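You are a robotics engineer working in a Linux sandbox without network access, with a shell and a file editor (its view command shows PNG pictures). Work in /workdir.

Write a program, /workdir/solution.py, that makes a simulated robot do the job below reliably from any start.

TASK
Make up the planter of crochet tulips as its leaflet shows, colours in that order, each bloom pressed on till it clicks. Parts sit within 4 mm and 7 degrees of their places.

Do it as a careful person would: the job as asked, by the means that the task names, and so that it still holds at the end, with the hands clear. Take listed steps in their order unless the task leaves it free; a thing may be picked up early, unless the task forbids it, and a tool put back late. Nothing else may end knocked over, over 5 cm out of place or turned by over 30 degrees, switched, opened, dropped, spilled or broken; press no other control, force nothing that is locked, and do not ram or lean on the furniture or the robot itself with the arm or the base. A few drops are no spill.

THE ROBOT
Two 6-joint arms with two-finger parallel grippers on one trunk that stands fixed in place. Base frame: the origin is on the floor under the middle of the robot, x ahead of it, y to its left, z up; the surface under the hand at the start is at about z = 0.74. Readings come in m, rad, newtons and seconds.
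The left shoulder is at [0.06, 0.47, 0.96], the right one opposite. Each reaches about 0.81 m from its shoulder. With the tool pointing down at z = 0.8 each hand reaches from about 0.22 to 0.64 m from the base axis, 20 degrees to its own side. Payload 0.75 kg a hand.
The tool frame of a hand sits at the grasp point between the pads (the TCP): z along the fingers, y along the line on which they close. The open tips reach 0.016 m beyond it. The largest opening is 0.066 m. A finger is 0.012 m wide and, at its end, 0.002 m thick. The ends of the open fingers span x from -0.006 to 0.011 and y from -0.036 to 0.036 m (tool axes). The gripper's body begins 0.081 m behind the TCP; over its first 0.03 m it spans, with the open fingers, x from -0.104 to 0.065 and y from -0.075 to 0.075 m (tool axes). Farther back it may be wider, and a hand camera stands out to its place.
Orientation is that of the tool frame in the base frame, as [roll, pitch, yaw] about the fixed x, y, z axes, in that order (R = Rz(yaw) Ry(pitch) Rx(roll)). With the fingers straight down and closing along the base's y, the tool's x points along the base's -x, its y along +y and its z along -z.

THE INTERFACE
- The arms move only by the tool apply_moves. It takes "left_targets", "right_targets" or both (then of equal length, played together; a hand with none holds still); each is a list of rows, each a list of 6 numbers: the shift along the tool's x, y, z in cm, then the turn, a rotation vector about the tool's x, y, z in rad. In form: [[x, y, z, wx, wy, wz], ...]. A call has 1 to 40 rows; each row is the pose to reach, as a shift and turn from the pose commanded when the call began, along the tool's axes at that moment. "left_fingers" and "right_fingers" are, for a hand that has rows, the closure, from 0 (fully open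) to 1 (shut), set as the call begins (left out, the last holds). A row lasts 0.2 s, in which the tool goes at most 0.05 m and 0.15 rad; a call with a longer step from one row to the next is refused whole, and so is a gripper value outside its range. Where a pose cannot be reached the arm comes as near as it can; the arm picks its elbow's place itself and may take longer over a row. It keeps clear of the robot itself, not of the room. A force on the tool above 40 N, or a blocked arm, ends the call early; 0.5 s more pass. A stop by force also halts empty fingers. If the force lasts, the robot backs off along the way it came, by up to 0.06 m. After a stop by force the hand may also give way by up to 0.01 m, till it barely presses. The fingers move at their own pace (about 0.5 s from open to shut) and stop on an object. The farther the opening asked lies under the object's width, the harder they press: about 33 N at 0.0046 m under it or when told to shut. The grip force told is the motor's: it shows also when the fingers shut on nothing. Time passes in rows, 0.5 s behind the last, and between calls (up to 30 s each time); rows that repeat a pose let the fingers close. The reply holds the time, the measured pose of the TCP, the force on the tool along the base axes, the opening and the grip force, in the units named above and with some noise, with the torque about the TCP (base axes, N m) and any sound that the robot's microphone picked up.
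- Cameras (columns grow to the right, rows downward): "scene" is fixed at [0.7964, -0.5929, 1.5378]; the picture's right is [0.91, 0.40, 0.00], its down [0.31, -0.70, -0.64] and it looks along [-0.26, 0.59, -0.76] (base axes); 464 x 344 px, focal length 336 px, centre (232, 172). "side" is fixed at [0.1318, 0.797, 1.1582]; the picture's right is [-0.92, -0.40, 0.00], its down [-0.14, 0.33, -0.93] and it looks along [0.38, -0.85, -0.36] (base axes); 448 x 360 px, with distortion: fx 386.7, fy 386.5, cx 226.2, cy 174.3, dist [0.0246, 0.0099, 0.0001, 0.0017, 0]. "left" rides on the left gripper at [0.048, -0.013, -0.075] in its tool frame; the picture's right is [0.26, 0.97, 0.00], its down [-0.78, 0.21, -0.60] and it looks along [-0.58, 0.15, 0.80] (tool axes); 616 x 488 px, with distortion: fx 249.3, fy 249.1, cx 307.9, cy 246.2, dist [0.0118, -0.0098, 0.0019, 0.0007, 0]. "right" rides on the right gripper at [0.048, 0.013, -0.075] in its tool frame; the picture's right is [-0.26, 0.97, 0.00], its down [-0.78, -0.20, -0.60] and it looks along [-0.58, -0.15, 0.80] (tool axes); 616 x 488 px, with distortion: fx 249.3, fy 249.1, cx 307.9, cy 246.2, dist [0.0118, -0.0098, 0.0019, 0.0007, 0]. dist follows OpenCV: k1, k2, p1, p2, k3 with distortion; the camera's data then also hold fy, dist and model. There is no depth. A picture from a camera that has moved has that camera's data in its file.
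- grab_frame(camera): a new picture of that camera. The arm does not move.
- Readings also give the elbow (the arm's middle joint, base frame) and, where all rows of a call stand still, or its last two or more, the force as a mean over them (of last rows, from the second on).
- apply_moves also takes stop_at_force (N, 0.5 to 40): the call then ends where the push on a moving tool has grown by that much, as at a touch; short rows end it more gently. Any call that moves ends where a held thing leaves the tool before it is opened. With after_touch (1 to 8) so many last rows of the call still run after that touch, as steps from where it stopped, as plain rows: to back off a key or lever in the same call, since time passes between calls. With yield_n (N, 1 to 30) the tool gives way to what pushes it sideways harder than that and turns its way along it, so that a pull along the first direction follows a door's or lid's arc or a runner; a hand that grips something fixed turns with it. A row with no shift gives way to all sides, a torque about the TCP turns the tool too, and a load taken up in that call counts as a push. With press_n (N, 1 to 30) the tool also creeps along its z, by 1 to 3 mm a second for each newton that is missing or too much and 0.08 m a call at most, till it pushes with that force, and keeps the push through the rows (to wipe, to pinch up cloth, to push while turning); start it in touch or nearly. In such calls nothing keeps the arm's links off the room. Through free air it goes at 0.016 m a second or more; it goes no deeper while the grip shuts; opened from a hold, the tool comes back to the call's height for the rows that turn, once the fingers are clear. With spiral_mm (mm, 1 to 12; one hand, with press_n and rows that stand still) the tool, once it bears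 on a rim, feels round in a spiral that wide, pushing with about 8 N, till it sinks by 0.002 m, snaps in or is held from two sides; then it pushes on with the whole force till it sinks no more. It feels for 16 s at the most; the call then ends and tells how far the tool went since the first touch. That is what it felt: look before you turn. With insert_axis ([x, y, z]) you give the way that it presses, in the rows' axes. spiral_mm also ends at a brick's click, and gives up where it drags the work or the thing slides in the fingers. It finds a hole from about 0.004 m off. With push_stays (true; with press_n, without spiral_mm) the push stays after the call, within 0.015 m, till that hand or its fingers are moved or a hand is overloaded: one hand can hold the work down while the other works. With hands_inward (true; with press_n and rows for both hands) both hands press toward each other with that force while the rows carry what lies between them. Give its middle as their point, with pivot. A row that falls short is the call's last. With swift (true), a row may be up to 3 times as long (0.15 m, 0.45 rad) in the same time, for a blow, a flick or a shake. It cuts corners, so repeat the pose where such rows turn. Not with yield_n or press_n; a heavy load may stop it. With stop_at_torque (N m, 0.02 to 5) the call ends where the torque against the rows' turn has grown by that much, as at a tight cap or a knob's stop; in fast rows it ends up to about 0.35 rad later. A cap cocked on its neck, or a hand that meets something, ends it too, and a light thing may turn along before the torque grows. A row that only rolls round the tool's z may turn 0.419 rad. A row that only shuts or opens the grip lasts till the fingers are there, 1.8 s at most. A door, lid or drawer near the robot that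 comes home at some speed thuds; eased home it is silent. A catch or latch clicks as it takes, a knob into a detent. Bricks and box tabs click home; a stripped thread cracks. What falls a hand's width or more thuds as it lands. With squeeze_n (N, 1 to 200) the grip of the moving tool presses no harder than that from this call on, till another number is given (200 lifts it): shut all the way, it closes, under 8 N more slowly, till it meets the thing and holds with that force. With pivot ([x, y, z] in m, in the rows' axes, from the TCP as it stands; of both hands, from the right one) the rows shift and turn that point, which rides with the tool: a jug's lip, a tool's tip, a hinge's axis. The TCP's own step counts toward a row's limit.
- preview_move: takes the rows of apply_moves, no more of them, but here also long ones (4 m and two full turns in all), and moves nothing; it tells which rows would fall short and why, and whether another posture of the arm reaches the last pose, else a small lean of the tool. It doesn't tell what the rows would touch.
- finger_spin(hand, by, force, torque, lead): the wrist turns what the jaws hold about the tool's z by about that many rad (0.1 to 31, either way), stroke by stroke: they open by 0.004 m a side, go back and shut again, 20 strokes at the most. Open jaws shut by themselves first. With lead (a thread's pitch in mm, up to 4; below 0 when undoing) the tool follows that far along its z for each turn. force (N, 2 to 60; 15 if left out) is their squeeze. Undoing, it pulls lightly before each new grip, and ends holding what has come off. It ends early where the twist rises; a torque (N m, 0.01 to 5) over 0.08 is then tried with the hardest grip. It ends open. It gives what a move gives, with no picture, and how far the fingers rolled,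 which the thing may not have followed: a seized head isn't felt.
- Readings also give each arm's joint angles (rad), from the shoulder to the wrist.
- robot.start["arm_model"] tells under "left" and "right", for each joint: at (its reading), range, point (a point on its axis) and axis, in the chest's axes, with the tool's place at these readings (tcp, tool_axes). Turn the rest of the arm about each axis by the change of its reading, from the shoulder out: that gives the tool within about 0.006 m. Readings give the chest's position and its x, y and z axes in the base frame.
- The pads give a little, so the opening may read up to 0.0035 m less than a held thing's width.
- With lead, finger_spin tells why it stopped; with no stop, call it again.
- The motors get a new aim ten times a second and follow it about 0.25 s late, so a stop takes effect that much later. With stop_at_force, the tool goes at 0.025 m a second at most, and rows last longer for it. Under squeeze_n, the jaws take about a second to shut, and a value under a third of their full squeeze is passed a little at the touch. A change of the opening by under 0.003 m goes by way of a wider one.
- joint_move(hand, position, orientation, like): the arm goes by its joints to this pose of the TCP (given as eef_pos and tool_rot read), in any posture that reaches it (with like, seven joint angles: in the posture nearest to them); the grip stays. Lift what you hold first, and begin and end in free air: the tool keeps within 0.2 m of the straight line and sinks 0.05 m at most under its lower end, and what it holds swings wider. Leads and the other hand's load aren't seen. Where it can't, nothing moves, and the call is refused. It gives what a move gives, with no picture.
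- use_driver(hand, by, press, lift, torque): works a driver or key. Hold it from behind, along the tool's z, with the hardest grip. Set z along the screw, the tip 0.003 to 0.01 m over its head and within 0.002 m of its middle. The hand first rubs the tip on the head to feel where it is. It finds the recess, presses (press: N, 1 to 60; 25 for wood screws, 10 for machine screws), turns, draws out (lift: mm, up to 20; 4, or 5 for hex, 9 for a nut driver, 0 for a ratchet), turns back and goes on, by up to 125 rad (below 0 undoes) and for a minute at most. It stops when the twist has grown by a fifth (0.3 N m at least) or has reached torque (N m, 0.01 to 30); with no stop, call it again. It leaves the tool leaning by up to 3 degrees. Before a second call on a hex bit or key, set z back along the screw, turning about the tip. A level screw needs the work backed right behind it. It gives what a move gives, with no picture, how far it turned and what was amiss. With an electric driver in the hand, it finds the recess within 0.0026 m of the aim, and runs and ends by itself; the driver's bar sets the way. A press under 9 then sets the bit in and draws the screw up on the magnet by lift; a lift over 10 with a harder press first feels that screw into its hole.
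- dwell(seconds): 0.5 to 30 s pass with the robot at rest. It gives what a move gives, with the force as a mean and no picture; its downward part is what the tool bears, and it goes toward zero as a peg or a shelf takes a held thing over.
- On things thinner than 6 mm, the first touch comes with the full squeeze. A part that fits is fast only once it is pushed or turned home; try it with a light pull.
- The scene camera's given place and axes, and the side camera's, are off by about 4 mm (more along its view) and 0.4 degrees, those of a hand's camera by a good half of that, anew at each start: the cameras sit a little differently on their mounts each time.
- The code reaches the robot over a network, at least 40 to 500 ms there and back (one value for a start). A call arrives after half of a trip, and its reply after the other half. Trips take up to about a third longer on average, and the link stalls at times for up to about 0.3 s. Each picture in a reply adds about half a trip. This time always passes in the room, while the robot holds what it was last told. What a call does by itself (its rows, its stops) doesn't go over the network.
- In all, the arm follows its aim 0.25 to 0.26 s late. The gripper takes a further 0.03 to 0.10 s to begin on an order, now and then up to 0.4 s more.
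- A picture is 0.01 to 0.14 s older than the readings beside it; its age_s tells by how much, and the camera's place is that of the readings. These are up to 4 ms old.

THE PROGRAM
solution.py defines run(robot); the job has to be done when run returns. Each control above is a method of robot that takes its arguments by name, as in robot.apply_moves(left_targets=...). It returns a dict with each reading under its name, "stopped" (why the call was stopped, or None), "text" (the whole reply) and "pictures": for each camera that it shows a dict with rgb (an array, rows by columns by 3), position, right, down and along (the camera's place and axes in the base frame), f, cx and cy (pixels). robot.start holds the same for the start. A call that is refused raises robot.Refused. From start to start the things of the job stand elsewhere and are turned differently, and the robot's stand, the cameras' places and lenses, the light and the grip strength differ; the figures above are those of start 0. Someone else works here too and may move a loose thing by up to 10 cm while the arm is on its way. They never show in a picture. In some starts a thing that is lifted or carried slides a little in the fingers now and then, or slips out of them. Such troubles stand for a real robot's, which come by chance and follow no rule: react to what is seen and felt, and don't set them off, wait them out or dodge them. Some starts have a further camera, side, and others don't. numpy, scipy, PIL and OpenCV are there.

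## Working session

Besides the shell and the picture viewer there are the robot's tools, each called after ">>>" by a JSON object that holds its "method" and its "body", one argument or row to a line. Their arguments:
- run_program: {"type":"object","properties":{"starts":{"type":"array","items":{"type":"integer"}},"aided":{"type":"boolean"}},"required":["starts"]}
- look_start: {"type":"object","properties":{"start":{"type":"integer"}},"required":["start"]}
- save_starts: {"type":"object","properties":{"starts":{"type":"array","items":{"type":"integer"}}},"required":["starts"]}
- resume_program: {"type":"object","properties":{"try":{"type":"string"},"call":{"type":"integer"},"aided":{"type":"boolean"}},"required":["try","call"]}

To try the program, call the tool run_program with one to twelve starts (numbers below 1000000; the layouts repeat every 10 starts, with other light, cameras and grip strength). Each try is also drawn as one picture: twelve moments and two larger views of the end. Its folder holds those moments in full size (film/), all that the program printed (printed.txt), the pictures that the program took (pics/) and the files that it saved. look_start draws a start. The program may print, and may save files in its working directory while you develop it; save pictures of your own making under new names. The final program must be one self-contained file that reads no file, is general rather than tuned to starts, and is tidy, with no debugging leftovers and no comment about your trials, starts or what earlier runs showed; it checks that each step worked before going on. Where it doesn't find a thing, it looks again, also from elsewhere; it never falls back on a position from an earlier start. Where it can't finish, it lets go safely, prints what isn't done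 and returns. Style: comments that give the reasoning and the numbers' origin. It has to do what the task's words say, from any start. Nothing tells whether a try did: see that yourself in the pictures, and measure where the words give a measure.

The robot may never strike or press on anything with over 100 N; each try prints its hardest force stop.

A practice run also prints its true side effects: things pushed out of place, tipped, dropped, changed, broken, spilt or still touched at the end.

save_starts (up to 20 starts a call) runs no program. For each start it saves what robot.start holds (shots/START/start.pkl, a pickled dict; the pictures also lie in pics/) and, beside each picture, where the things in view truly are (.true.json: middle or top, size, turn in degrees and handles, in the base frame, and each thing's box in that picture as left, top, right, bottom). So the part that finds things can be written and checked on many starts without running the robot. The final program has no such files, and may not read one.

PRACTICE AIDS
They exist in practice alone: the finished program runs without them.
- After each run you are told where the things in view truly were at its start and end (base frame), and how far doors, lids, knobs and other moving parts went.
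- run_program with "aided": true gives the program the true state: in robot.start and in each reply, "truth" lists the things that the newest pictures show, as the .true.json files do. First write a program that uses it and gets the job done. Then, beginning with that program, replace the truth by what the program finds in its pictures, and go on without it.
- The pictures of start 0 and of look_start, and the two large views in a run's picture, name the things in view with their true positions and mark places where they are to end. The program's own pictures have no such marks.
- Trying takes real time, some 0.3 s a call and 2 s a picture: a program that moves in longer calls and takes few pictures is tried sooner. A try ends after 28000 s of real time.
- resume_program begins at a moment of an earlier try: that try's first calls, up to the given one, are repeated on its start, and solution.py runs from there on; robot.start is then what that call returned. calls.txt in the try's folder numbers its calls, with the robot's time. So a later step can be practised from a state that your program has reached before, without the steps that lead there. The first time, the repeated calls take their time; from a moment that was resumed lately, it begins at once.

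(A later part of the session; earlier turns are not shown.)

```bash
cd /workdir && cat src/42_kinds.py src/45_finding.py
```

```text
# ----------------------------------------------------------------------------
# The kinds of parts: how they may lie, be held and be fitted
# ----------------------------------------------------------------------------

PINCH = np.array([2, 0, 7]) * MM  # the middle of the fingers' pads, in the tool frame
FINGERTIP = np.array([-1, 0, 14.7]) * MM  # and a spot near their corner, for a stem that lies on the table
UPRIGHT = standing(0, 0, z=0)


@dataclass
class Hold:
    tool: Pose  # in the part's frame
    width: float  # what the opening reads
    dislike: float = 0.0
    fits: bool = True  # false if it serves only to move the part about on the table
    squeeze: float = FULL_SQUEEZE
    rough: bool = False  # true if the part may turn as the jaws shut, so that its width is not known

    @property
    def tilt(self):
        return round(np.arccos(-self.tool.R[2, 2]) / DEG)

    def opening(self, spare):
        return min(self.width + spare, FULL_OPENING)


def pinch(point_mm, width_mm, tilt, heading=0, bank=0, spot=PINCH, **options):
    """The hold of a part's point at a spot of the fingers, with the tool leaning so (degrees) and banked about the part's x."""
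    R = about(0, bank * DEG) @ leaning(heading * DEG, tilt * DEG)
    return Hold(Pose(np.multiply(point_mm, MM) - R @ spot, R), width_mm * MM, **options)


def lying(shape, middle_mm, down=(1, 0, 0)):
    """The pose in which a shape lies on the face that is met going down from its centre of mass."""
    faces = ConvexHull(shape.corners).equations
    closing = np.maximum(faces[:, :3] @ down, 1e-9)
    face = faces[np.argmin(-(faces @ [0, 0, middle_mm * MM, 1]) / closing)]
    return Pose(-face[3] * UP, swing(face[:3], -UP))


@dataclass(eq=False)
class Kind:
    name: str
    shape: Solid
    turns: int  # in how many turns about its z it looks the same (24 stands for round)
    rests: list  # its poses on the table, the usual one first
    holds: list = ()
    fallen_holds: list = ()  # further ones for a part that has fallen over
    seat: float = 0.0  # height of its foot over the origin of what takes it
    depth: float = 0.0  # how far it slides from the first touch to the seat
    drop: float = 0.0  # the last of that way, which it falls by itself
    gap: float = 14 * MM  # it is measured so far above its opening: clear of it, yet close to it in the pictures
    force: float = 0.0  # the push (N) that seats it
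    clicks: bool = False
    sway: tuple = (1.5, 4, 1)  # degrees by which it may turn in the fingers: most about the line on which they close
    tips: np.ndarray = field(default_factory=lambda: np.zeros((1, 3)))  # the points that must hit the opening
    aim: float = 0.5 * MM  # and how well: a third of their play
    lift: float = 30 * MM  # how far it is lifted straight up when it is picked
    approach: tuple = (50 * MM, 10 * MM)  # the open hand comes from so far above and behind
    resting_cost: float = 2.5  # a rest on the table is worth avoiding as much as a strained posture

    @property
    def round(self):
        return self.turns > 2

    def turned(self, pose):
        """All poses in which the part looks as it does in pose; for a lying one, the first has y level."""
        up = pose.R[..., 2, :]
        first = np.arctan2(up[..., 1], up[..., 0]) * self.round * (np.abs(up[..., 2]) < 0.9)
        angles = first[..., None] + 2 * np.pi * np.arange(self.turns) / self.turns
        return Pose(pose.p[..., None, :], pose.R[..., None, :, :]) @ standing(0, 0, angles, 0)

    def like(self, pose, model):
        """The pose that looks like pose and is nearest to model."""
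        if self.round:
            return Pose(pose.p, swing(model.R[:, 2], pose.R[:, 2]) @ model.R)
        poses = self.turned(pose)
        return poses[np.argmax(poses.R[:, :, 0] @ model.R[:, 0])]


# Seats and depths: the planter's floor is 8 mm thick and its rim 46 mm high; the
# pad's holes are 36.5 mm deep; a stem is 135 mm long, the last 12 mm being its pin.
# The pad is let go before the fingers meet the rim; a high pinch gets it out again. The
# fingers must lean by 40 degrees or more to keep the hand off a stem that rises above them.
# A part that has fallen over is taken with any tilt; below 0, the camera is on the other side.
FALLEN_TILTS = (75, 90, -90, -105, -120, -135)
PLANTER_KIND = Kind("planter", PLANTER, 2, [UPRIGHT],
                    [pinch((along, wall, 38), 7.8, tilt, heading, dislike=(along / 45) ** 2)
                     for along in range(-100, 101, 20) for wall in (-34.6, 34.6)
                     for tilt in (15, 30, 40) for heading in (0, 180)], lift=0)
RACK_KIND = Kind("rack", RACK, 2, [UPRIGHT])
PAD_KIND = Kind("pad", PAD, 2, [UPRIGHT],
                [pinch((along, 0, height), 57.8, tilt, dislike=(along / 30) ** 2 + (height - 42) / 8)
                 for along in range(20, -81, -20) for height, tilt in ((42, 10), (42, 25), (42, 36), (49, 45), (50.5, 25))],
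                seat=8 * MM, depth=38 * MM, drop=11 * MM, gap=60 * MM,  # nearer, it would hide the planter
                force=6, tips=np.array([(-140, 0, 0), (140, 0, 0)]) * MM, aim=0.9 * MM)
STEM_KIND = Kind("stem", STEM, 24, [UPRIGHT.shifted(6 * MM * UP), lying(STEM, 60)],
                 [pinch((0, 0, height), 5.6, tilt, dislike=(height - 54) / 40 + max(tilt - 45, 0) / 25)
                  for height in (54, 70) for tilt in (38, 45, 53, 62)],
                 [pinch((0, 0, 68), 5.6, tilt, spot=FINGERTIP, fits=0 < tilt < 75) for tilt in (45, 55, 65) + FALLEN_TILTS],
                 seat=16 * MM, depth=36.5 * MM, force=5, lift=45 * MM, approach=(10 * MM, 45 * MM), resting_cost=12)
# A leaf pair's sleeve can be pinched only with the blades between the jaws. One that
# faces the wrong way for that is first moved by a blade, which slopes by 22 degrees.
# The sleeve has facets, and a hard squeeze would roll it from an edge onto one of them.
LEAVES_KIND = Kind("leaf pair", LEAVES, 2, [UPRIGHT, lying(LEAVES, 24)],
                   [pinch((0, 0, 17), 17.8, tilt, 90 + askew, dislike=abs(askew) / 12, squeeze=12)
                    for tilt in (10, 25, 36, 40, 45, 52) for askew in (0, -12, 12) if tilt > 10 or not askew]
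                   + [pinch((near, 17.5, 46), 2.5, tilt, heading, -22, dislike=0.5, fits=False)
                      for tilt in (45, 55, 65, 72) for heading, near in ((0, -2.5), (180, 2.5))],
                   [pinch((near * np.sign(tilt), 17.5, 46), 2.5, tilt, heading, -22, dislike=0.5, fits=False)
                    for tilt in FALLEN_TILTS[1:] for heading, near in ((0, -2.5), (180, 2.5))],
                   seat=36.5 * MM, depth=98.5 * MM, force=4, sway=(1.5, 4, 8), aim=0.8 * MM, approach=(50 * MM, 25 * MM))
TOADSTOOL_KIND = Kind("toadstool", TOADSTOOL, 24, [UPRIGHT, lying(TOADSTOOL, 40), lying(TOADSTOOL, 40, UP)],
                      [pinch((0, 0, 45.5), 32.5, tilt, dislike=abs(tilt - 45) / 100)
                       for tilt in (10, 25, 35, 45, 55, 65)],
                      [pinch((0, 0, 45.5), 32.5, tilt, dislike=0.3, fits=False) for tilt in FALLEN_TILTS + (-150,)],
                      seat=32.5 * MM, depth=20 * MM, force=5, resting_cost=4)
BLOOM_KINDS = {colour: Kind(colour + " bloom", shape, 24, [UPRIGHT, lying(shape, 20), lying(shape, 20, UP)],
                            [pinch((0, 0, 24), 33, tilt, dislike=abs(tilt - 35) / 100)
                             for tilt in (10, 25, 35, 45, 52)]
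                            + [pinch((0, 0, 28), 33, tilt, heading, dislike=0.3) for tilt in (56, 62) for heading in (0, 7.5)],
                            [pinch((0, 0, 22), 33, tilt, dislike=0.3, fits=False) for tilt in FALLEN_TILTS]
                            + [pinch((0, 0, 20), 39.5, 0, bank=bank, dislike=1, fits=False) for bank in (-90, 90)],  # end to end
                            seat=123 * MM, depth=12 * MM, force=14, clicks=True, aim=0.7 * MM,
                            sway=(0.7, 1, 1))  # its outline is too round to tell more
               for colour, shape in BLOOMS.items()}


def leftward(pose):
    """The planter or the pad turned end for end if need be, so that its first hole is on the robot's left."""
    return pose @ standing(0, 0, np.pi * (pose.R[..., 1, 0] < 0), 0)


@dataclass(eq=False)
class Part:
    kind: Kind
    pose: Pose = None  # where it was last seen
    lost: bool = True
    fitted: bool = False

    @property
    def skin(self):
        return self.pose.place(self.kind.shape.skin)

    def met(self, eye, rays, swell=0.0):
        """How far along each ray from eye the part is met (inf if it is missed)."""
        shape, eye, rays = self.kind.shape, self.pose.local(eye), rays @ self.pose.R
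        met, to_middle = np.full(len(rays), np.inf), shape.middle - eye
        near = to_middle @ to_middle - (rays @ to_middle) ** 2 < (shape.radius + swell) ** 2
        if near.any():
            met[near] = shape.entries(eye, rays[near], swell).min(1)
        return met


@dataclass(eq=False)
class Slot:
    """A place in the finished planter: on the part in the slot below, shifted by offset."""
    kind: Kind
    below: object = None
    offset: tuple = (0, 0, 0)
    part: Part = None
    tries: int = 0  # to put a part in
    corrections: int = 0  # of a part that was in
    clicked: bool = False
    done: bool = False  # its part has been seen to sit well

    @property
    def settled(self):
        """Whether it is done, or as good as six corrections could make it."""
        return self.done or self.part is not None and self.corrections >= 6

    def over(self, pose):
        return pose @ standing(*self.offset[:2], z=self.kind.seat + self.offset[2])

    @property
    def depth(self):
        return self.kind.depth - self.offset[2]

    @property
    def hover(self):
        return self.depth + self.kind.gap

    @property
    def pose(self):
        return self.over(self.below.part.pose)

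    @property
    def plumb(self):
        """Its pose if no stem leans."""
        return self.over(self.below.pose) if self.below.kind is STEM_KIND else self.pose

    def planned(self, site):
        """Its pose with the planter at site."""
        return self.over(self.below.planned(site)) if self.below else site


# ----------------------------------------------------------------------------
# Finding parts anywhere on the table
# ----------------------------------------------------------------------------

class Slices:
    """What some views say about level slices of the space above the table.

    A point is inside a part if most views show the part's colour there. A view
    that shows the table there tells strongly that it is empty, while any other
    colour may just be something in front.
    """
    CELL = 3 * MM

    def __init__(self, views, low=(0.17, -0.55), high=(0.82, 0.68)):
        self.views, self.counts = views, {}
        self.cells = np.stack(np.meshgrid(*map(np.arange, low, high, [self.CELL] * 2), indexing="ij"), -1)

    def support(self, height, accepts):
        if height not in self.counts:
            points = np.insert(self.cells, 2, TABLE_Z + height, axis=-1)
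            labels = np.array([view.labels_at(view.project(points)) for view in self.views], np.uint8)
            self.counts[height] = np.stack([(labels == k).sum(0, np.uint8) for k in COLOUR.values()], -1)
        against = np.array([{"table": 2.0, "hidden": 0.0}.get(name, 0.5) for name in COLOUR]) * ~accepts
        votes = self.counts[height] @ accepts.astype(np.float32)
        return (votes / (votes + self.counts[height] @ against + 0.5)).astype(np.float32)

    def candidates(self, shape, rest, yaws, count):
        """The likeliest poses of a shape that lies as in rest, turned by one of the yaws."""
        heights = rest.place(shape.skin)[:, 2]
        heights = np.unique(np.maximum(np.round(np.percentile(heights, [25, 50, 75]) / (4 * MM)), 1)) * 4 * MM
        radius = int(length(rest.place(shape.corners)[:, :2]).max() / self.CELL) + 5
        patch = np.stack(np.meshgrid(*[np.arange(-radius, radius + 1) * self.CELL] * 2, indexing="ij"), -1)
        scores = np.zeros((len(yaws),) + self.cells.shape[:2], np.float32)
        for height in heights:
            gaps = shape.gaps(rest.local(np.insert(patch, 2, height, axis=-1)))
            core, ring = gaps.min(-1) < 0.5 * MM, np.abs(gaps.min(-1) - 9 * MM) < 3 * MM
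            support = self.support(height, shape.accepts[gaps.argmin(-1)[core]].any(0))
            stencil = (core / max(core.sum(), 1) - ring / ring.sum()).astype(np.float32) / len(heights)
            for score, yaw in zip(scores, yaws):
                turning = cv2.getRotationMatrix2D((radius, radius), yaw / DEG, 1)
                score += cv2.filter2D(support, -1, cv2.warpAffine(stencil, turning, stencil.shape))
        best = scores.max(0)
        peaks = np.argwhere((best == ndimage.maximum_filter(best, 7)) & (best > 0.12))
        peaks = peaks[np.argsort(-best[tuple(peaks.T)])][:count]
        return [standing(*self.cells[i, j], yaws[scores[:, i, j].argmax()]) @ rest for i, j in peaks]

    def find(self, kind, count, rests, taken=()):
        """Up to count fitted guesses of a kind, the best first, apart from the parts in taken."""
        guesses = []
        for rest in rests:
            upright = abs(rest.R[2, 2]) > 0.99
            period = 2 * np.pi / (kind.turns if upright else 1)
            yaws = [0] if upright and kind.round else np.arange(0, period, 7 * MM / length(kind.shape.corners[:, :2]).max())
            for pose in self.candidates(kind.shape, rest, yaws, count + len(taken) + 2):
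                lean = 4 if kind is STEM_KIND or not upright else 0.5  # stems stand loose in their rack
                guesses.append(Guess(kind.shape, pose, spread((8, 8, 5), (lean, lean, 10)), screens=taken))
                fit(guesses[-1:], self.views)
        found, others = [], [(part.kind.shape, part.pose) for part in taken]
        for guess in sorted(guesses, key=lambda guess: -guess.agreement):
            skin = guess.pose.place(kind.shape.skin)
            shared = max([np.mean(shape.gap(pose.local(skin)) < 3 * MM) for shape, pose in others], default=0)
            if guess.agreement > 0.35 and shared < 0.3 and len(found) < count:
                found.append(guess)
                others.append((kind.shape, guess.pose))
        return found


def read_leaflet(views):
    """The blooms' colours from left to right, or None if the leaflet is not seen well.

    Its panel "from above" shows the planter as a dark bar with a disc over each hole.
    """
    names = list(BLOOMS)
    corners = np.float32([(1, 1), (1, -1), (-1, -1), (-1, 1)]) * PLANTER.corners.max(0)[:2].astype(np.float32)
    dots = np.array(list(itertools.product((-5, 0, 5), repeat=2))) * MM
    votes = np.zeros((6, len(names)))
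    for view in views:
        ink = ~np.isin(view.labels, [COLOUR[name] for name in ("white", "table", "hidden")])
        ink = cv2.morphologyEx(ink.astype(np.uint8), cv2.MORPH_CLOSE, np.ones((3, 3)))
        for contour in cv2.findContours(ink, cv2.RETR_LIST, cv2.CHAIN_APPROX_NONE)[0]:
            hull = cv2.convexHull(contour)
            quad = cv2.approxPolyDP(hull, 0.025 * cv2.arcLength(hull, True), True)[:, 0].astype(np.float32)
            if len(quad) != 4 or cv2.contourArea(contour) < max(300, 0.8 * cv2.contourArea(hull)):
                continue
            # Begin with the short side that is farther to the left, and go round clockwise.
            sides, middles = length(np.roll(quad, -1, axis=0) - quad), view.rays((np.roll(quad, -1, axis=0) + quad) / 2)
            quad = np.roll(quad, -max(np.argsort(sides)[:2], key=lambda k: np.arctan2(*middles[k, 1::-1])), axis=0)
            discs = cv2.perspectiveTransform(HOLES[:, None, :2] + dots, cv2.getPerspectiveTransform(corners, quad))
            shares = (view.labels_at(discs)[..., None] == [COLOUR[name] for name in names]).mean(1)
            if shares[5, names.index("red")] > 0.3 and (shares[:5].max(0) > 0.3).sum() >= 4:
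                votes += shares
    slots, colours = linear_sum_assignment(votes[:5], maximize=True)
    return [names[k] for k in colours] if (votes[slots, colours] > 0.6).sum() >= 4 else None


def level_gaps(things, points, most=0.1):
    """How far each point is from the nearest of things, seen from above."""
    cells = np.unique(np.round(things[:, :2] / (3 * MM)), axis=0) * 3 * MM
    return cKDTree(cells).query(points[..., :2], distance_upper_bound=most)[0].clip(max=most)


class Clutter:
    """Everything else on the table: a block of space, from which each view carves what it sees through."""
    CELL = 10 * MM

    def __init__(self):
        self.cells = np.moveaxis(np.mgrid[0.18:0.92:self.CELL, -0.78:0.8:self.CELL,
                                          TABLE_Z + self.CELL / 2:TABLE_Z + 0.15:self.CELL], 0, -1)
        self.seen_through = np.zeros(self.cells.shape[:3], int)

    @property
    def filled(self):
        """One view may err, two don't; and nothing floats."""
        return np.logical_and.accumulate(self.seen_through < 2, axis=2)

    def carve(self, view):
        filled = self.filled
        self.seen_through[filled] += view.shows_table(self.cells[filled])

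    def forget(self, parts):
        """Parts that are known by their shapes are no clutter, nor are the strips of table that they hide."""
        gaps = level_gaps(np.vstack([part.skin for part in parts]), self.cells[:, :, 0])
        self.seen_through[gaps < 15 * MM] = 2
        patches, count = ndimage.label(self.filled[..., 0])
        self.seen_through[ndimage.maximum(gaps, patches, np.arange(count + 1))[patches] < 45 * MM] = 2

    @property
    def skin(self):
        """Points on it, and on the trunk, whose grey passes for the table's in pictures."""
        return np.vstack([self.cells[self.filled & ~ndimage.binary_erosion(self.filled)], TRUNK_SKIN])
```

```bash
cd /workdir && cat src/60_bench.py
```

```text
# ----------------------------------------------------------------------------
# The bench: what is where, and looking and moving about on it
# ----------------------------------------------------------------------------

# Places of the left camera (x, y, z) and the spots on the table that it looks at
# (x, y); the right one mirrors them. They cover all that the arm can reach from
# several sides, and turn each joint enough to calibrate it.
SURVEY = np.array([(.25, .45, 1.10, .40, .45), (.45, .52, 1.12, .64, .47), (.42, .50, 1.05, .45, .10),
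                   (.55, .40, 1.10, .50, .17), (.52, .33, 1.10, .70, .28), (.46, .16, 1.06, .76, .00),
                   (.38, .12, 1.12, .56, .02), (.28, .08, 1.10, .40, -.06), (.32, .14, 1.05, .70, .20),
                   (.35, .22, 1.08, .50, .42), (.30, .25, 1.12, .48, .24), (.22, .30, 1.10, .30, .14),
                   (.24, .16, 1.10, .25, -.02), (.27, .42, 1.10, .26, .26), (.30, .42, 1.05, .62, .05)])

KIT = [PLANTER_KIND, PAD_KIND, RACK_KIND, *BLOOM_KINDS.values(), TOADSTOOL_KIND] + [LEAVES_KIND, STEM_KIND] * 5
SEEN_WELL = 0.4  # true parts have half of their outline or more confirmed, ghosts a quarter


class Bench:
    def __init__(self, robot):
        self.link = Link(robot)
        self.arms = list(self.link.arms.values())
        self.parts = [Part(kind) for kind in KIT]
        self.planter, self.pad, self.rack = self.parts[:3]
        self.clutter = Clutter()

    def placed(self, without=()):
        """The parts whose places are known, apart from those in a hand."""
        held = [arm.held for arm in self.arms]
        return [part for part in self.parts if not part.lost and part not in held and part not in without]

    def space(self, arm, without=(), other_postures=None, extra=()):
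        """What an arm must avoid, with the other arm where it is or in the given postures."""
        other = arm.other
        postures = [other.q] if other_postures is None else other_postures
        moving = [arm_skin(other, q, other.opening) for q in postures]
        if other.held:
            moving += [other.chain.tool(q).place(other.load) for q in postures]
        return Space(arm, np.vstack([self.clutter.skin, *extra] + [part.skin for part in self.placed(without)]),
                     np.vstack(moving))

    def go(self, arm, q, opening=None):
        """Take an arm to a posture by a free way, setting the fingers to opening where there is most room."""
        space = self.space(arm)
        if opening is not None and abs(opening - arm.opening) > 2 * MM:
            path = space.route(arm.q, q, min(arm.opening, opening))
            room = space.room(path, max(arm.opening, opening))
            roomy = np.argmax(room >= min(room.max(), TRAVEL_ROOM))
            if roomy:
                arm.follow(path[:roomy + 1])
            arm.fingers(opening)
        if np.abs(q - arm.q).max() > 0.02:
            arm.follow(space.route(arm.q, q, arm.opening, arm.load))

    def park(self, arm):
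        self.go(arm, arm.parked)
        if not arm.aim_known:
            arm.regain_aim()

    def retreat(self, arm):
        """Park an arm from wherever it got stuck."""
        for away in ((0, 0), (10 * MM, 30 * MM), (40 * MM, 0), (40 * MM, 30 * MM)):
            try:
                if any(away):
                    arm.straight(backed_off(arm.tool, away), stride=0.006, learn=False)
                return self.park(arm)
            except Trouble as trouble:
                print(f"While backing off: {trouble}.")

    def look(self, arm):
        """Take a picture, and note the loose parts that are no longer where they were."""
        view = arm.look()
        self.clutter.carve(view)
        for part in self.placed():
            if not part.fitted and length(part.pose.p - view.pose.p) < 0.45 and view.emptiness(part.skin) > 0.55:
                print(f"The {part.kind.name} has left its place.")
                part.lost = True
        return view

    def tour(self, shift=(0, 0, 0)):
        """Pictures of the whole table from above all things, with the cameras shifted so from their usual places."""
        views = []
        for arm in [arm for arm in self.arms if not arm.held]:
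            mirror = np.array([1, np.sign(arm.chain.shoulder[1]), 1])
            self.park(arm.other)
            for row in SURVEY:
                pose = arm.looking((row[:3] + shift) * mirror, np.r_[row[3:], TABLE_Z + 0.02] * mirror, 14 * DEG)
                q = arm.chain.solve(pose)
                if arm.chain.possible(q):
                    with contextlib.suppress(NoWay):
                        self.go(arm, q, FULL_OPENING)
                        views.append(arm.look())
            self.park(arm)
        return views

    def survey(self):
        """Calibrate the arms and find the kit. Returns the pictures."""
        for arm in self.arms:
            arm.follow(np.linspace(arm.q, arm.parked, 20), learn=False)
            arm.regain_aim()
        views = self.tour()
        for arm in self.arms:
            arm.learn_camera([view for view in views if view.arm is arm])
        calibrate(views, {arm.side: arm.chain for arm in self.arms})
        self.find_lost(Slices(views), standing_only=True)
        self.level(views)
        for view in views:
            self.clutter.carve(view)
        self.clutter.forget(self.placed())
        return views

    def level(self, views):
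        """Calibration leaves the table a few mm off level: fit a plane through the parts' feet."""
        feet = np.array([part.pose.p - part.kind.rests[0].p for part in self.placed()])
        if len(feet) < 8:
            raise Hopeless("the kit is not on the table")
        middle = feet.mean(0)
        slope = least_squares(lambda slope: (feet - middle) @ np.r_[slope[:2], 1] + slope[2], np.zeros(3),
                              loss="soft_l1", f_scale=1 * MM).x
        R = swing(unit(np.r_[slope[:2], 1]), UP)
        anchor = Pose(np.r_[middle[:2], TABLE_Z + slope[2]] - R @ middle, R)
        for arm in self.arms:
            arm.chain.anchor = anchor
        for thing in views + self.placed():
            thing.pose = anchor @ thing.pose
        for part in self.placed():
            guess = self.guess(part, 3)
            fit([guess], views, 3 * MM)
            part.pose = guess.pose

    def around(self, part):
        """The parts that may hide a part, and the green ones among them if it is green."""
        held = [arm.held for arm in self.arms if arm.held]
        for arm in self.arms:
            if arm.held:
                arm.held.pose = arm.tool @ arm.grip
        screens = [other for other in self.placed() + held if other is not part]
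        return screens, [other for other in screens if {part.kind, other.kind} <= {STEM_KIND, LEAVES_KIND}]

    def guess(self, part, shift_mm):
        """A guess that a part is where it was last seen, resting as it did."""
        kind, pose, lean = part.kind, part.pose, 2.5
        if part is self.pad and part.fitted:
            pose, lean = standing(*pose.p[:2], yaw_of(pose), TABLE_Z + PAD_KIND.seat), 0.1
        elif abs(pose.R[2, 2]) > 0.99 and abs(part.skin[:, 2].min() - TABLE_Z) < 4 * MM:
            pose, lean = standing(*pose.p[:2], yaw_of(pose)) if pose.R[2, 2] > 0 else pose, 0.3
        swivel = np.clip(shift_mm * MM / length(kind.shape.corners[:, :2]).max() / DEG, 0.5, 6)
        return Guess(kind.shape, pose, spread((shift_mm, shift_mm, 1), (lean, lean, swivel)), None, *self.around(part))

    def planted_guess(self, part, rise_mm):
        """A guess that a part rides on the axis of its hole, in which a stem may lean. Leaves turn at a touch."""
        mouth = min(self.pad.pose.place(HOLES), key=lambda mouth: length(mouth[:2] - part.pose.p[:2]))
        return Guess(part.kind.shape, standing(*mouth[:2], yaw_of(part.pose), part.pose.p[2]),
                     spread((1.5, 1.5, rise_mm), (2, 2, 15 if part.kind is LEAVES_KIND else 1)),
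                     Pose(mouth, np.eye(3)), *self.around(part))

    def find_lost(self, slices, standing_only=False):
        lost = [part for part in self.parts if part.lost]
        for kind in dict.fromkeys(part.kind for part in lost):
            wanted = [part for part in lost if part.kind is kind]
            rests = kind.rests[:1] if standing_only else kind.rests
            taken = [part for part in self.placed() if not (part.fitted and self.planter.lost)]
            for part, guess in zip(wanted, slices.find(kind, len(wanted), rests, taken)):
                self.update(part, guess.pose)

    def search(self):
        """Find the parts that are lost, with the cameras at other places each time."""
        for shift in ((0, 0, 0), (-0.04, 0.04, -0.03), (0.03, -0.03, 0.03)):
            if any(part.lost for part in self.parts):
                self.find_lost(Slices(self.tour(shift)))
        lost = [part.kind.name for part in self.parts if part.lost]
        if lost:
            raise Hopeless(f"these can't be found: {', '.join(lost)}")

    def update(self, part, pose):
        """Note where a part is. All that is fitted rides with the planter and the pad."""
        if part is self.planter and part.pose or part is self.pad and part.fitted:
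            shift = part.kind.like(pose, part.pose) @ part.pose.inverse()
            shift.R = turn(rotvec_of(shift.R))  # or rounding errors would double at each update
            for rider in self.parts:
                if rider.fitted or rider is self.planter:
                    rider.pose = shift @ rider.pose
        else:
            part.pose = part.kind.like(pose, part.pose) if part.fitted else pose
        part.lost = False

    def watch(self, arm, points, eyes, nearest, without=(), other_postures=None, steepness=30 * DEG):
        """Take an arm to the best place from which it sees these points, and look."""
        space = self.space(arm, other_postures=other_postures)
        for q in itertools.islice(lookouts(space, points, self.placed(without), eyes, nearest, steepness), 6):
            try:
                self.go(arm, q, FULL_OPENING)
            except NoWay:
                continue
            return self.look(arm)
        raise Trouble(f"the {arm.side} arm has no place to watch from")
```

```bash
cd /workdir && cat src/70_handling.py
```

```text
# ----------------------------------------------------------------------------
# Handling: taking a part, setting it down, fitting it, dragging the planter
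# ----------------------------------------------------------------------------

# The task allows 4 mm and 7 degrees; the rest is left for the error of measuring.
PLACE_LIMIT, TURN_LIMIT = 3 * MM, 5 * DEG
# A tulip stands on its stem's flat tip, 3.5 mm wide, and rights itself if its bloom is
# this near to plumb. From farther out it slowly sinks to the side of its hole, by 6 mm.
LEAN_LIMIT = 2.2 * MM
LIGHT_SQUEEZE = 3  # N; a firmer grip would make the stem a lever that drags the pad along


def misfit(kind, pose, seat):
    """How far a part is off its seat, as a share of what is allowed."""
    turned = length(rotvec_of(kind.like(pose, seat).R @ seat.R.T))
    return max(length(pose.p - seat.p) / PLACE_LIMIT, turned / TURN_LIMIT)


# The pad has 1.5 mm of play all round, less than the arm's scatter at its ends. So it is
# tipped: its lowest corner dips in with room to spare and is drawn into the planter's
# corner, and from there the walls guide it. Each row has that corner's place (mm inward
# along and across, and over the rim), then the pad's pitch and roll (degrees).
TIPPING = np.array([(6, 4.5, 8, 2.5, 9), (6, 4.5, -5.5, 2.5, 9), (-2.5, -2, -5.5, 2.5, 9),
                    (-2.5, -2, -6, 2.5, 0), (-2, 0, -12, 2.5, 0), (-2, 0, -14, 0, 0), (0, 0, -17, 0, 0)])
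PAD_CORNERS = np.array(block((-145, 145), (-29, 29), (0,))) * MM


def tipping(corner):
    """The pad's poses over its seat as it is tipped in with this corner first."""
    end, side = np.sign(corner[:2])
    R = about(1, end * TIPPING[:, 3] * DEG) @ about(0, -side * TIPPING[:, 4] * DEG)
    return Pose(corner + TIPPING[:, :3] * [-end, -side, 1] * MM + PAD_KIND.depth * UP - apply(R, corner), R)


class Worker(Bench):
    def measure(self, part, views, shift_mm=4):
        """Place a part more exactly. If the views don't confirm it, it is lost."""
        guess = self.guess(part, shift_mm)
        fit_widely([guess], views, 2 * shift_mm * MM)
        if guess.agreement < SEEN_WELL:
            (self.planter if part.fitted else part).lost = True
            raise Trouble(f"the {part.kind.name} is not where it was")
        if part.fitted:  # its place on the pad is known better than one picture tells
            middle = part.kind.shape.middle
            self.update(self.pad, self.pad.pose.shifted(guess.pose.place(middle) - part.pose.place(middle)))
        else:
            self.update(part, guess.pose)

    def fit_over_pad(self, guesses, views, reach):
        """Fit guesses together with the pad, so that their way to its holes is known well.

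        The pad slides by a mm or two at a touch, but scraps of its outline between the leaves can't tell that.
        """
        pad = replace(self.guess(self.pad, 1.2), firm=True)
        fit_widely(guesses + [pad], views, reach)
        if pad.agreement > 0.6 and pad.shown > 120 * MM:
            self.update(self.pad, pad.pose)

    def held_guess(self, arm):
        """A guess that a part sits in the fingers as it did."""
        tool, part = arm.tool, arm.held
        pose, across = tool @ arm.grip, tool.R[:, 1]
        ahead = unit(np.cross(across, pose.R[:, 2]))
        frame = Pose(tool.place(PINCH), np.c_[ahead, across, np.cross(ahead, across)])
        return Guess(part.kind.shape, pose, spread((2.5, 1.2, 2.5), part.kind.sway), frame, *self.around(part))

    def measure_grip(self, arm, views):
        guess = self.held_guess(arm)
        (fit_widely if len(views) > 1 else fit)([guess], views, 6 * MM)  # one picture is matched by wrong poses too
        if guess.agreement > SEEN_WELL:
            arm.grip = arm.tool.inverse() @ guess.pose

    def grasp(self, part, move):
        """Shut a hand on a part, after a last look at it."""
        arm, kind, hold = move.arm, part.kind, move.hold
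        self.park(arm.other)
        if not arm.aim_known:
            self.park(arm)
        self.go(arm, arm.chain.solve(backed_off(move.source @ hold.tool, move.away)), hold.opening(move.spare))
        self.measure(part, [self.look(arm)])
        source = kind.like(part.pose, move.source)
        tool = source @ hold.tool
        try:
            arm.straight(backed_off(tool, np.multiply(move.away, 0.35)))
            arm.straight(tool, stride=0.005)
            if arm.settle(tool.place(PINCH), PINCH, 1 * MM) > 3 * MM:
                raise Trouble(f"something keeps the hand from the {kind.name}")
            if height(tool, arm.opening) < 3 * MM:  # a thin part is caught below its middle only by tips that touch the table
                arm.lower(PINCH, tool.place(PINCH) - 2 * MM * UP, 1.5, 3 * MM)
            grip = arm.tool.inverse() @ source
            arm.fingers(0, hold.squeeze)
            hold = replace(hold, width=max(arm.opening, 2.5 * MM)) if hold.rough else hold
            if abs(arm.opening - hold.width) > min(3 * MM, hold.width / 2):
                raise Trouble(f"the hand missed the {kind.name}")
        except Trouble:
            arm.fingers(hold.opening(move.spare))
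            arm.straight(backed_off(arm.tool, move.away))
            self.measure(part, [self.look(arm)])
            raise
        # The jaws draw the part to their middle.
        arm.held, arm.hold, arm.misses = part, hold, 0
        arm.grip = grip.shifted([0, -grip.place(hold.tool.place(PINCH))[1], 0])

    def take(self, part, move):
        arm = move.arm
        self.grasp(part, move)
        arm.straight(arm.tool.shifted(UP * part.kind.lift), stride=0.006)
        self.measure_grip(arm, [self.look(arm)])

    def let_go(self, arm):
        """Open the hand and draw it back. One that has lost its part stays shut, so as not to push it over."""
        if arm.held:
            arm.release()
            arm.fingers(arm.opening + LOOSE)
        arm.straight(backed_off(arm.tool, WITHDRAWAL), stride=0.006)

    def set_down(self, arm, target):
        self.go(arm, arm.chain.solve(target.shifted(UP * SETTING_RISE) @ arm.grip.inverse()))
        self.measure_grip(arm, [self.look(arm)])
        arm.straight(target.shifted(UP * 4 * MM) @ arm.grip.inverse(), stride=0.005, relax=False)
        arm.lower(arm.grip.p, target.p, 2, 3 * MM)
        part = arm.held
        self.let_go(arm)
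        part.pose = target
        self.measure(part, [self.look(arm)])

    def drag(self, move, path):
        """Slide the planter, which is too heavy to lift, through these poses."""
        arm = move.arm
        self.grasp(self.planter, move)
        try:
            now = arm.tool
            arm.follow(arm.chain.solve(path @ path[0].inverse() @ now), stride=0.006, learn=False)
        finally:
            self.let_go(arm)
        self.measure(self.planter, [self.look(arm), self.watch(arm.other, self.planter.pose.place(
            PAD_KIND.tips + 46 * MM * UP), [], 0.25, [self.planter])], 6)

    def sight(self, arm, slot, way):
        """Measure the held part and what is to take it in the same pictures, from two sides or more.

        The other arm looks on from where it is clear of the tool poses in way.
        """
        kind, host = slot.kind, slot.below.part
        mouth = slot.pose.place(kind.tips + UP * slot.depth)
        # Eyelets are flat and show best from above, while a stem's pin is hidden from there by the held part.
        shown, steepness = {STEM_KIND: (10, 22), PLANTER_KIND: (46, 25), PAD_KIND: (0, 42)}[host.kind]
        rises = [-shown * MM, kind.gap, kind.gap + min(0.7 * kind.shape.middle[2], 30 * MM)]
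        points = np.vstack([mouth + UP * rise for rise in rises])
        nearest = 0.11 + 0.8 * length(kind.tips).max()
        eyes, views, postures = [arm.chain.camera(arm.q).p], [], arm.chain.solve(stacked(way))
        for attempt in range(3):
            views.append(self.watch(arm.other, points, eyes, nearest, [host, self.planter], postures, steepness * DEG))
            eyes.append(views[-1].pose.p)
            if not attempt:
                views.append(self.look(arm))
            held = self.held_guess(arm)
            if host.kind is STEM_KIND:
                below = self.planted_guess(host, 0.5)
                self.fit_over_pad([held, below], views, 5 * MM)
            else:
                below = replace(self.guess(host, 2.5), shape=EYELETS if host is self.pad else PLANTER)
                fit_widely([held, below], views, 5 * MM)
            doubt = max(np.hypot(held.doubt(tip), below.doubt(host.pose.local(point)))
                        for tip, point in zip(kind.tips, mouth))
            # The pad hides the planter from its own hand's camera, so it takes a third picture.
            if min(held.agreement, below.agreement) > SEEN_WELL and doubt < 2 * kind.aim and len(views) > 1 + (kind is PAD_KIND):
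                break
        if below.agreement < SEEN_WELL:
            self.planter.lost = True
            raise Trouble(f"the place for the {kind.name} is not where it was")
        self.update(host, below.pose)
        if held.agreement < SEEN_WELL:
            arm.misses += 2
            raise Trouble(f"the {kind.name} can't be made out in the fingers")
        arm.grip = arm.tool.inverse() @ held.pose

    def fit_in(self, move, slot):
        """Put the held part in its slot and let go of it there, unless the move is spoilt on the way."""
        arm, part, kind, target = move.arm, move.arm.held, slot.kind, move.target

        def tool(rise):
            return kind.like(slot.pose, target) @ standing(0, 0, z=rise) @ arm.grip.inverse()

        self.go(arm, arm.chain.solve(tool(slot.hover)))
        for _ in range(3):
            self.sight(arm, slot, [tool(slot.hover), tool(kind.drop), backed_off(tool(kind.drop), WITHDRAWAL)])
            if move.spoilt:
                return
            if misfit(kind, arm.tool @ arm.grip, slot.pose.shifted(UP * slot.hover)) < 2:
                break
            arm.straight(tool(slot.hover), stride=0.004)
        seat = kind.like(slot.pose, target)
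        self.link.pressing = slot if kind.clicks else None
        try:
            self.push_home(arm, slot, (self.tip_in if kind is PAD_KIND else self.drop_in)(arm, slot, seat))
        except Trouble as trouble:
            print(f"While fitting the {kind.name}: {trouble}.")
        slot.tries += 1
        rise = (arm.tool @ arm.grip).p[2] - seat.p[2]
        # A peg that is well in is left there: pulled out, it could jam and lift what takes it.
        well_in = rise < (kind.drop + 5 * MM if kind is PAD_KIND else max(slot.depth / 2, slot.depth - 12 * MM))
        if arm.held and not (slot.clicked or well_in):
            arm.misses += 1
            arm.straight(arm.tool.shifted(UP * (slot.hover - rise)), stride=0.005, learn=False)
            raise Trouble(f"the {kind.name} did not go in")
        self.leave(arm, slot, part)

    def drop_in(self, arm, slot, seat):
        """Bring the held part's tip into its opening from straight above. Returns how far aside it was aimed."""
        kind = slot.kind
        # After two misses the measuring is likely to be biased, so the aim goes round the measured place.
        aside = turn(UP * 2.4 * slot.tries) @ [2 * kind.aim, 0, 0] * (slot.tries > 1)
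        arm.come_down_to(seat.shifted(aside + UP * (slot.depth + 3 * MM)) @ arm.grip.inverse(), arm.grip.p, kind.aim)
        arm.slide(-6 * MM * UP, 2 * MM)
        return aside

    def tip_in(self, arm, slot, seat):
        """Bring the pad into the planter's mouth, by another corner at each try. It ends in the middle."""
        space, ways = self.space(arm), []
        for corner in PAD_CORNERS:
            tools = seat @ tipping(corner) @ arm.grip.inverse()
            q = arm.chain.solve(tools)
            cost = (arm.chain.strain(q) + tightness(space.room(q, arm.opening))).max() + 3 * np.ptp(q, axis=0).max()
            ways += [(cost, corner, tools)] * bool(np.isfinite(cost))
        if not ways:
            return self.drop_in(arm, slot, seat)
        _, corner, tools = sorted(ways, key=lambda way: way[0])[slot.tries % len(ways)]
        for k in range(len(TIPPING)):
            arm.straight(tools[k], stride=0.003 if k else 0.008, relax=False, learn=not k)
            if k < 2:  # nothing is touched yet
                arm.settle(tools[k].place(arm.grip.place(corner)), arm.grip.place(corner), 1 * MM, tries=3)
        return 0.0

    def push_home(self, arm, slot, aside=0.0):
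        """Push the held part down till it clicks, if it is a bloom, or else goes no deeper."""
        kind = slot.kind
        for _ in range(3):  # a part may slide up in the fingers, and then has to go deeper
            if not slot.clicked:
                arm.lower(arm.grip.p, slot.pose.p + aside + UP * kind.drop, kind.force, max(slot.depth / 8, 3 * MM),
                          lambda: slot.clicked)
            if slot.clicked:
                return self.set_plumb(arm, slot)
            expected = arm.tool @ arm.grip
            self.measure_grip(arm, [self.look(arm), self.look(arm.other)])
            if (arm.tool @ arm.grip).p[2] - expected.p[2] < 1.5 * MM:
                return

    def set_plumb(self, arm, slot):
        """Bring a bloom straight over its hole, held so lightly that it turns in the fingers as its stem asks."""
        middle = slot.kind.shape.middle
        arm.fingers(0, LIGHT_SQUEEZE)
        for attempt in range(4):
            guess = self.held_guess(arm)
            self.fit_over_pad([guess], [self.look(arm), self.look(arm.other)], 4 * MM)
            if guess.agreement > SEEN_WELL:
                arm.grip = arm.tool.inverse() @ guess.pose
            at = (arm.tool @ arm.grip).place(middle)
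            goal = np.r_[slot.plumb.p[:2], at[2]]
            if length(goal - at) < LEAN_LIMIT / 2 or arm.settle(goal, arm.grip.place(middle), 0.6 * MM, tries=4) > 2 * MM:
                return

    def leave(self, arm, slot, part):
        """Let go of a part in its slot, and see that it stays as it should."""
        held, seat = arm.held, slot.pose
        self.let_go(arm)
        pose = part.pose.shifted(-UP * part.kind.drop) if held else Pose(seat.p, part.pose.R)  # it may have fallen in
        part.pose = leftward(pose) if part is self.pad else part.kind.like(pose, seat)
        slot.part, part.fitted, part.lost = part, True, False
        views = [self.look(arm), self.look(arm.other)]
        doubt = self.check(slot, views)
        while doubt > (LEAN_LIMIT / 2 if part.kind.clicks else 2 * PLACE_LIMIT) and len(views) < 4:
            views.append(self.watch(arm.other, part.skin[::20], [view.pose.p for view in views], 0.15, [part]))
            doubt = self.check(slot, views)
        if np.isinf(doubt) and not slot.clicked:
            slot.part, part.fitted, part.lost = None, False, True
            raise Trouble(f"the {part.kind.name} has not stayed in its place")
        self.park(arm.other)
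        if part is self.pad and not slot.done:  # it is best put in anew
            slot.part, part.fitted = None, False
            raise Trouble("the pad does not lie flat")

    def check(self, slot, views):
        """Measure the part in a slot and note whether it sits well. Returns the measure's error, inf if it wasn't seen."""
        part, middle = slot.part, slot.kind.shape.middle
        if part is self.pad:  # it may have stuck on its way down
            guess = replace(self.guess(part, 3), spread=spread((3, 3, 6), (2.5, 2.5, 1.2)))
            fit_widely([guess], views, 6 * MM)
        else:
            guess = self.planted_guess(part, 3)
            self.fit_over_pad([guess], views, 6 * MM)
        if guess.agreement < SEEN_WELL:
            return np.inf
        part.pose = part.kind.like(guess.pose, part.pose)
        seat = Pose(np.r_[part.pose.p[:2], slot.plumb.p[2]], slot.plumb.R)  # what takes it holds it sideways
        slot.done = misfit(part.kind, part.pose, seat) < 1
        if slot.done and part.kind is STEM_KIND:  # the hole's floor tells its height better than its small top does
            part.pose = part.pose.shifted(seat.p - part.pose.p)
        if part.kind.clicks:  # the click tells its height, and the stem its tilt
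            slot.done = slot.clicked and length((part.pose.place(middle) - slot.plumb.p)[:2]) < LEAN_LIMIT
        return guess.doubt(middle)

    def adjust(self, slot, move):
        """Take hold of a part that is in its slot, but askew or too high, and put it right."""
        arm, kind = move.arm, slot.kind
        self.link.pressing = slot if kind.clicks else None
        self.grasp(slot.part, move)
        try:
            own, way_out = self.look(arm), arm.chain.solve(stacked([arm.tool, backed_off(arm.tool, WITHDRAWAL)]))
            self.measure_grip(arm, [own, self.watch(arm.other, slot.part.skin[::20], [own.pose.p], 0.15, [], way_out)])
            if not slot.clicked:  # lifted a little, it turns without dragging the pad along
                pose = arm.tool @ arm.grip
                goal = Pose(pose.p + 2 * MM * UP, kind.like(slot.pose, pose).R)
                arm.straight(goal @ arm.grip.inverse(), stride=0.003, relax=False)
            self.push_home(arm, slot)
        except Trouble as trouble:
            print(f"While adjusting the {kind.name}: {trouble}.")
        self.leave(arm, slot, slot.part)
```

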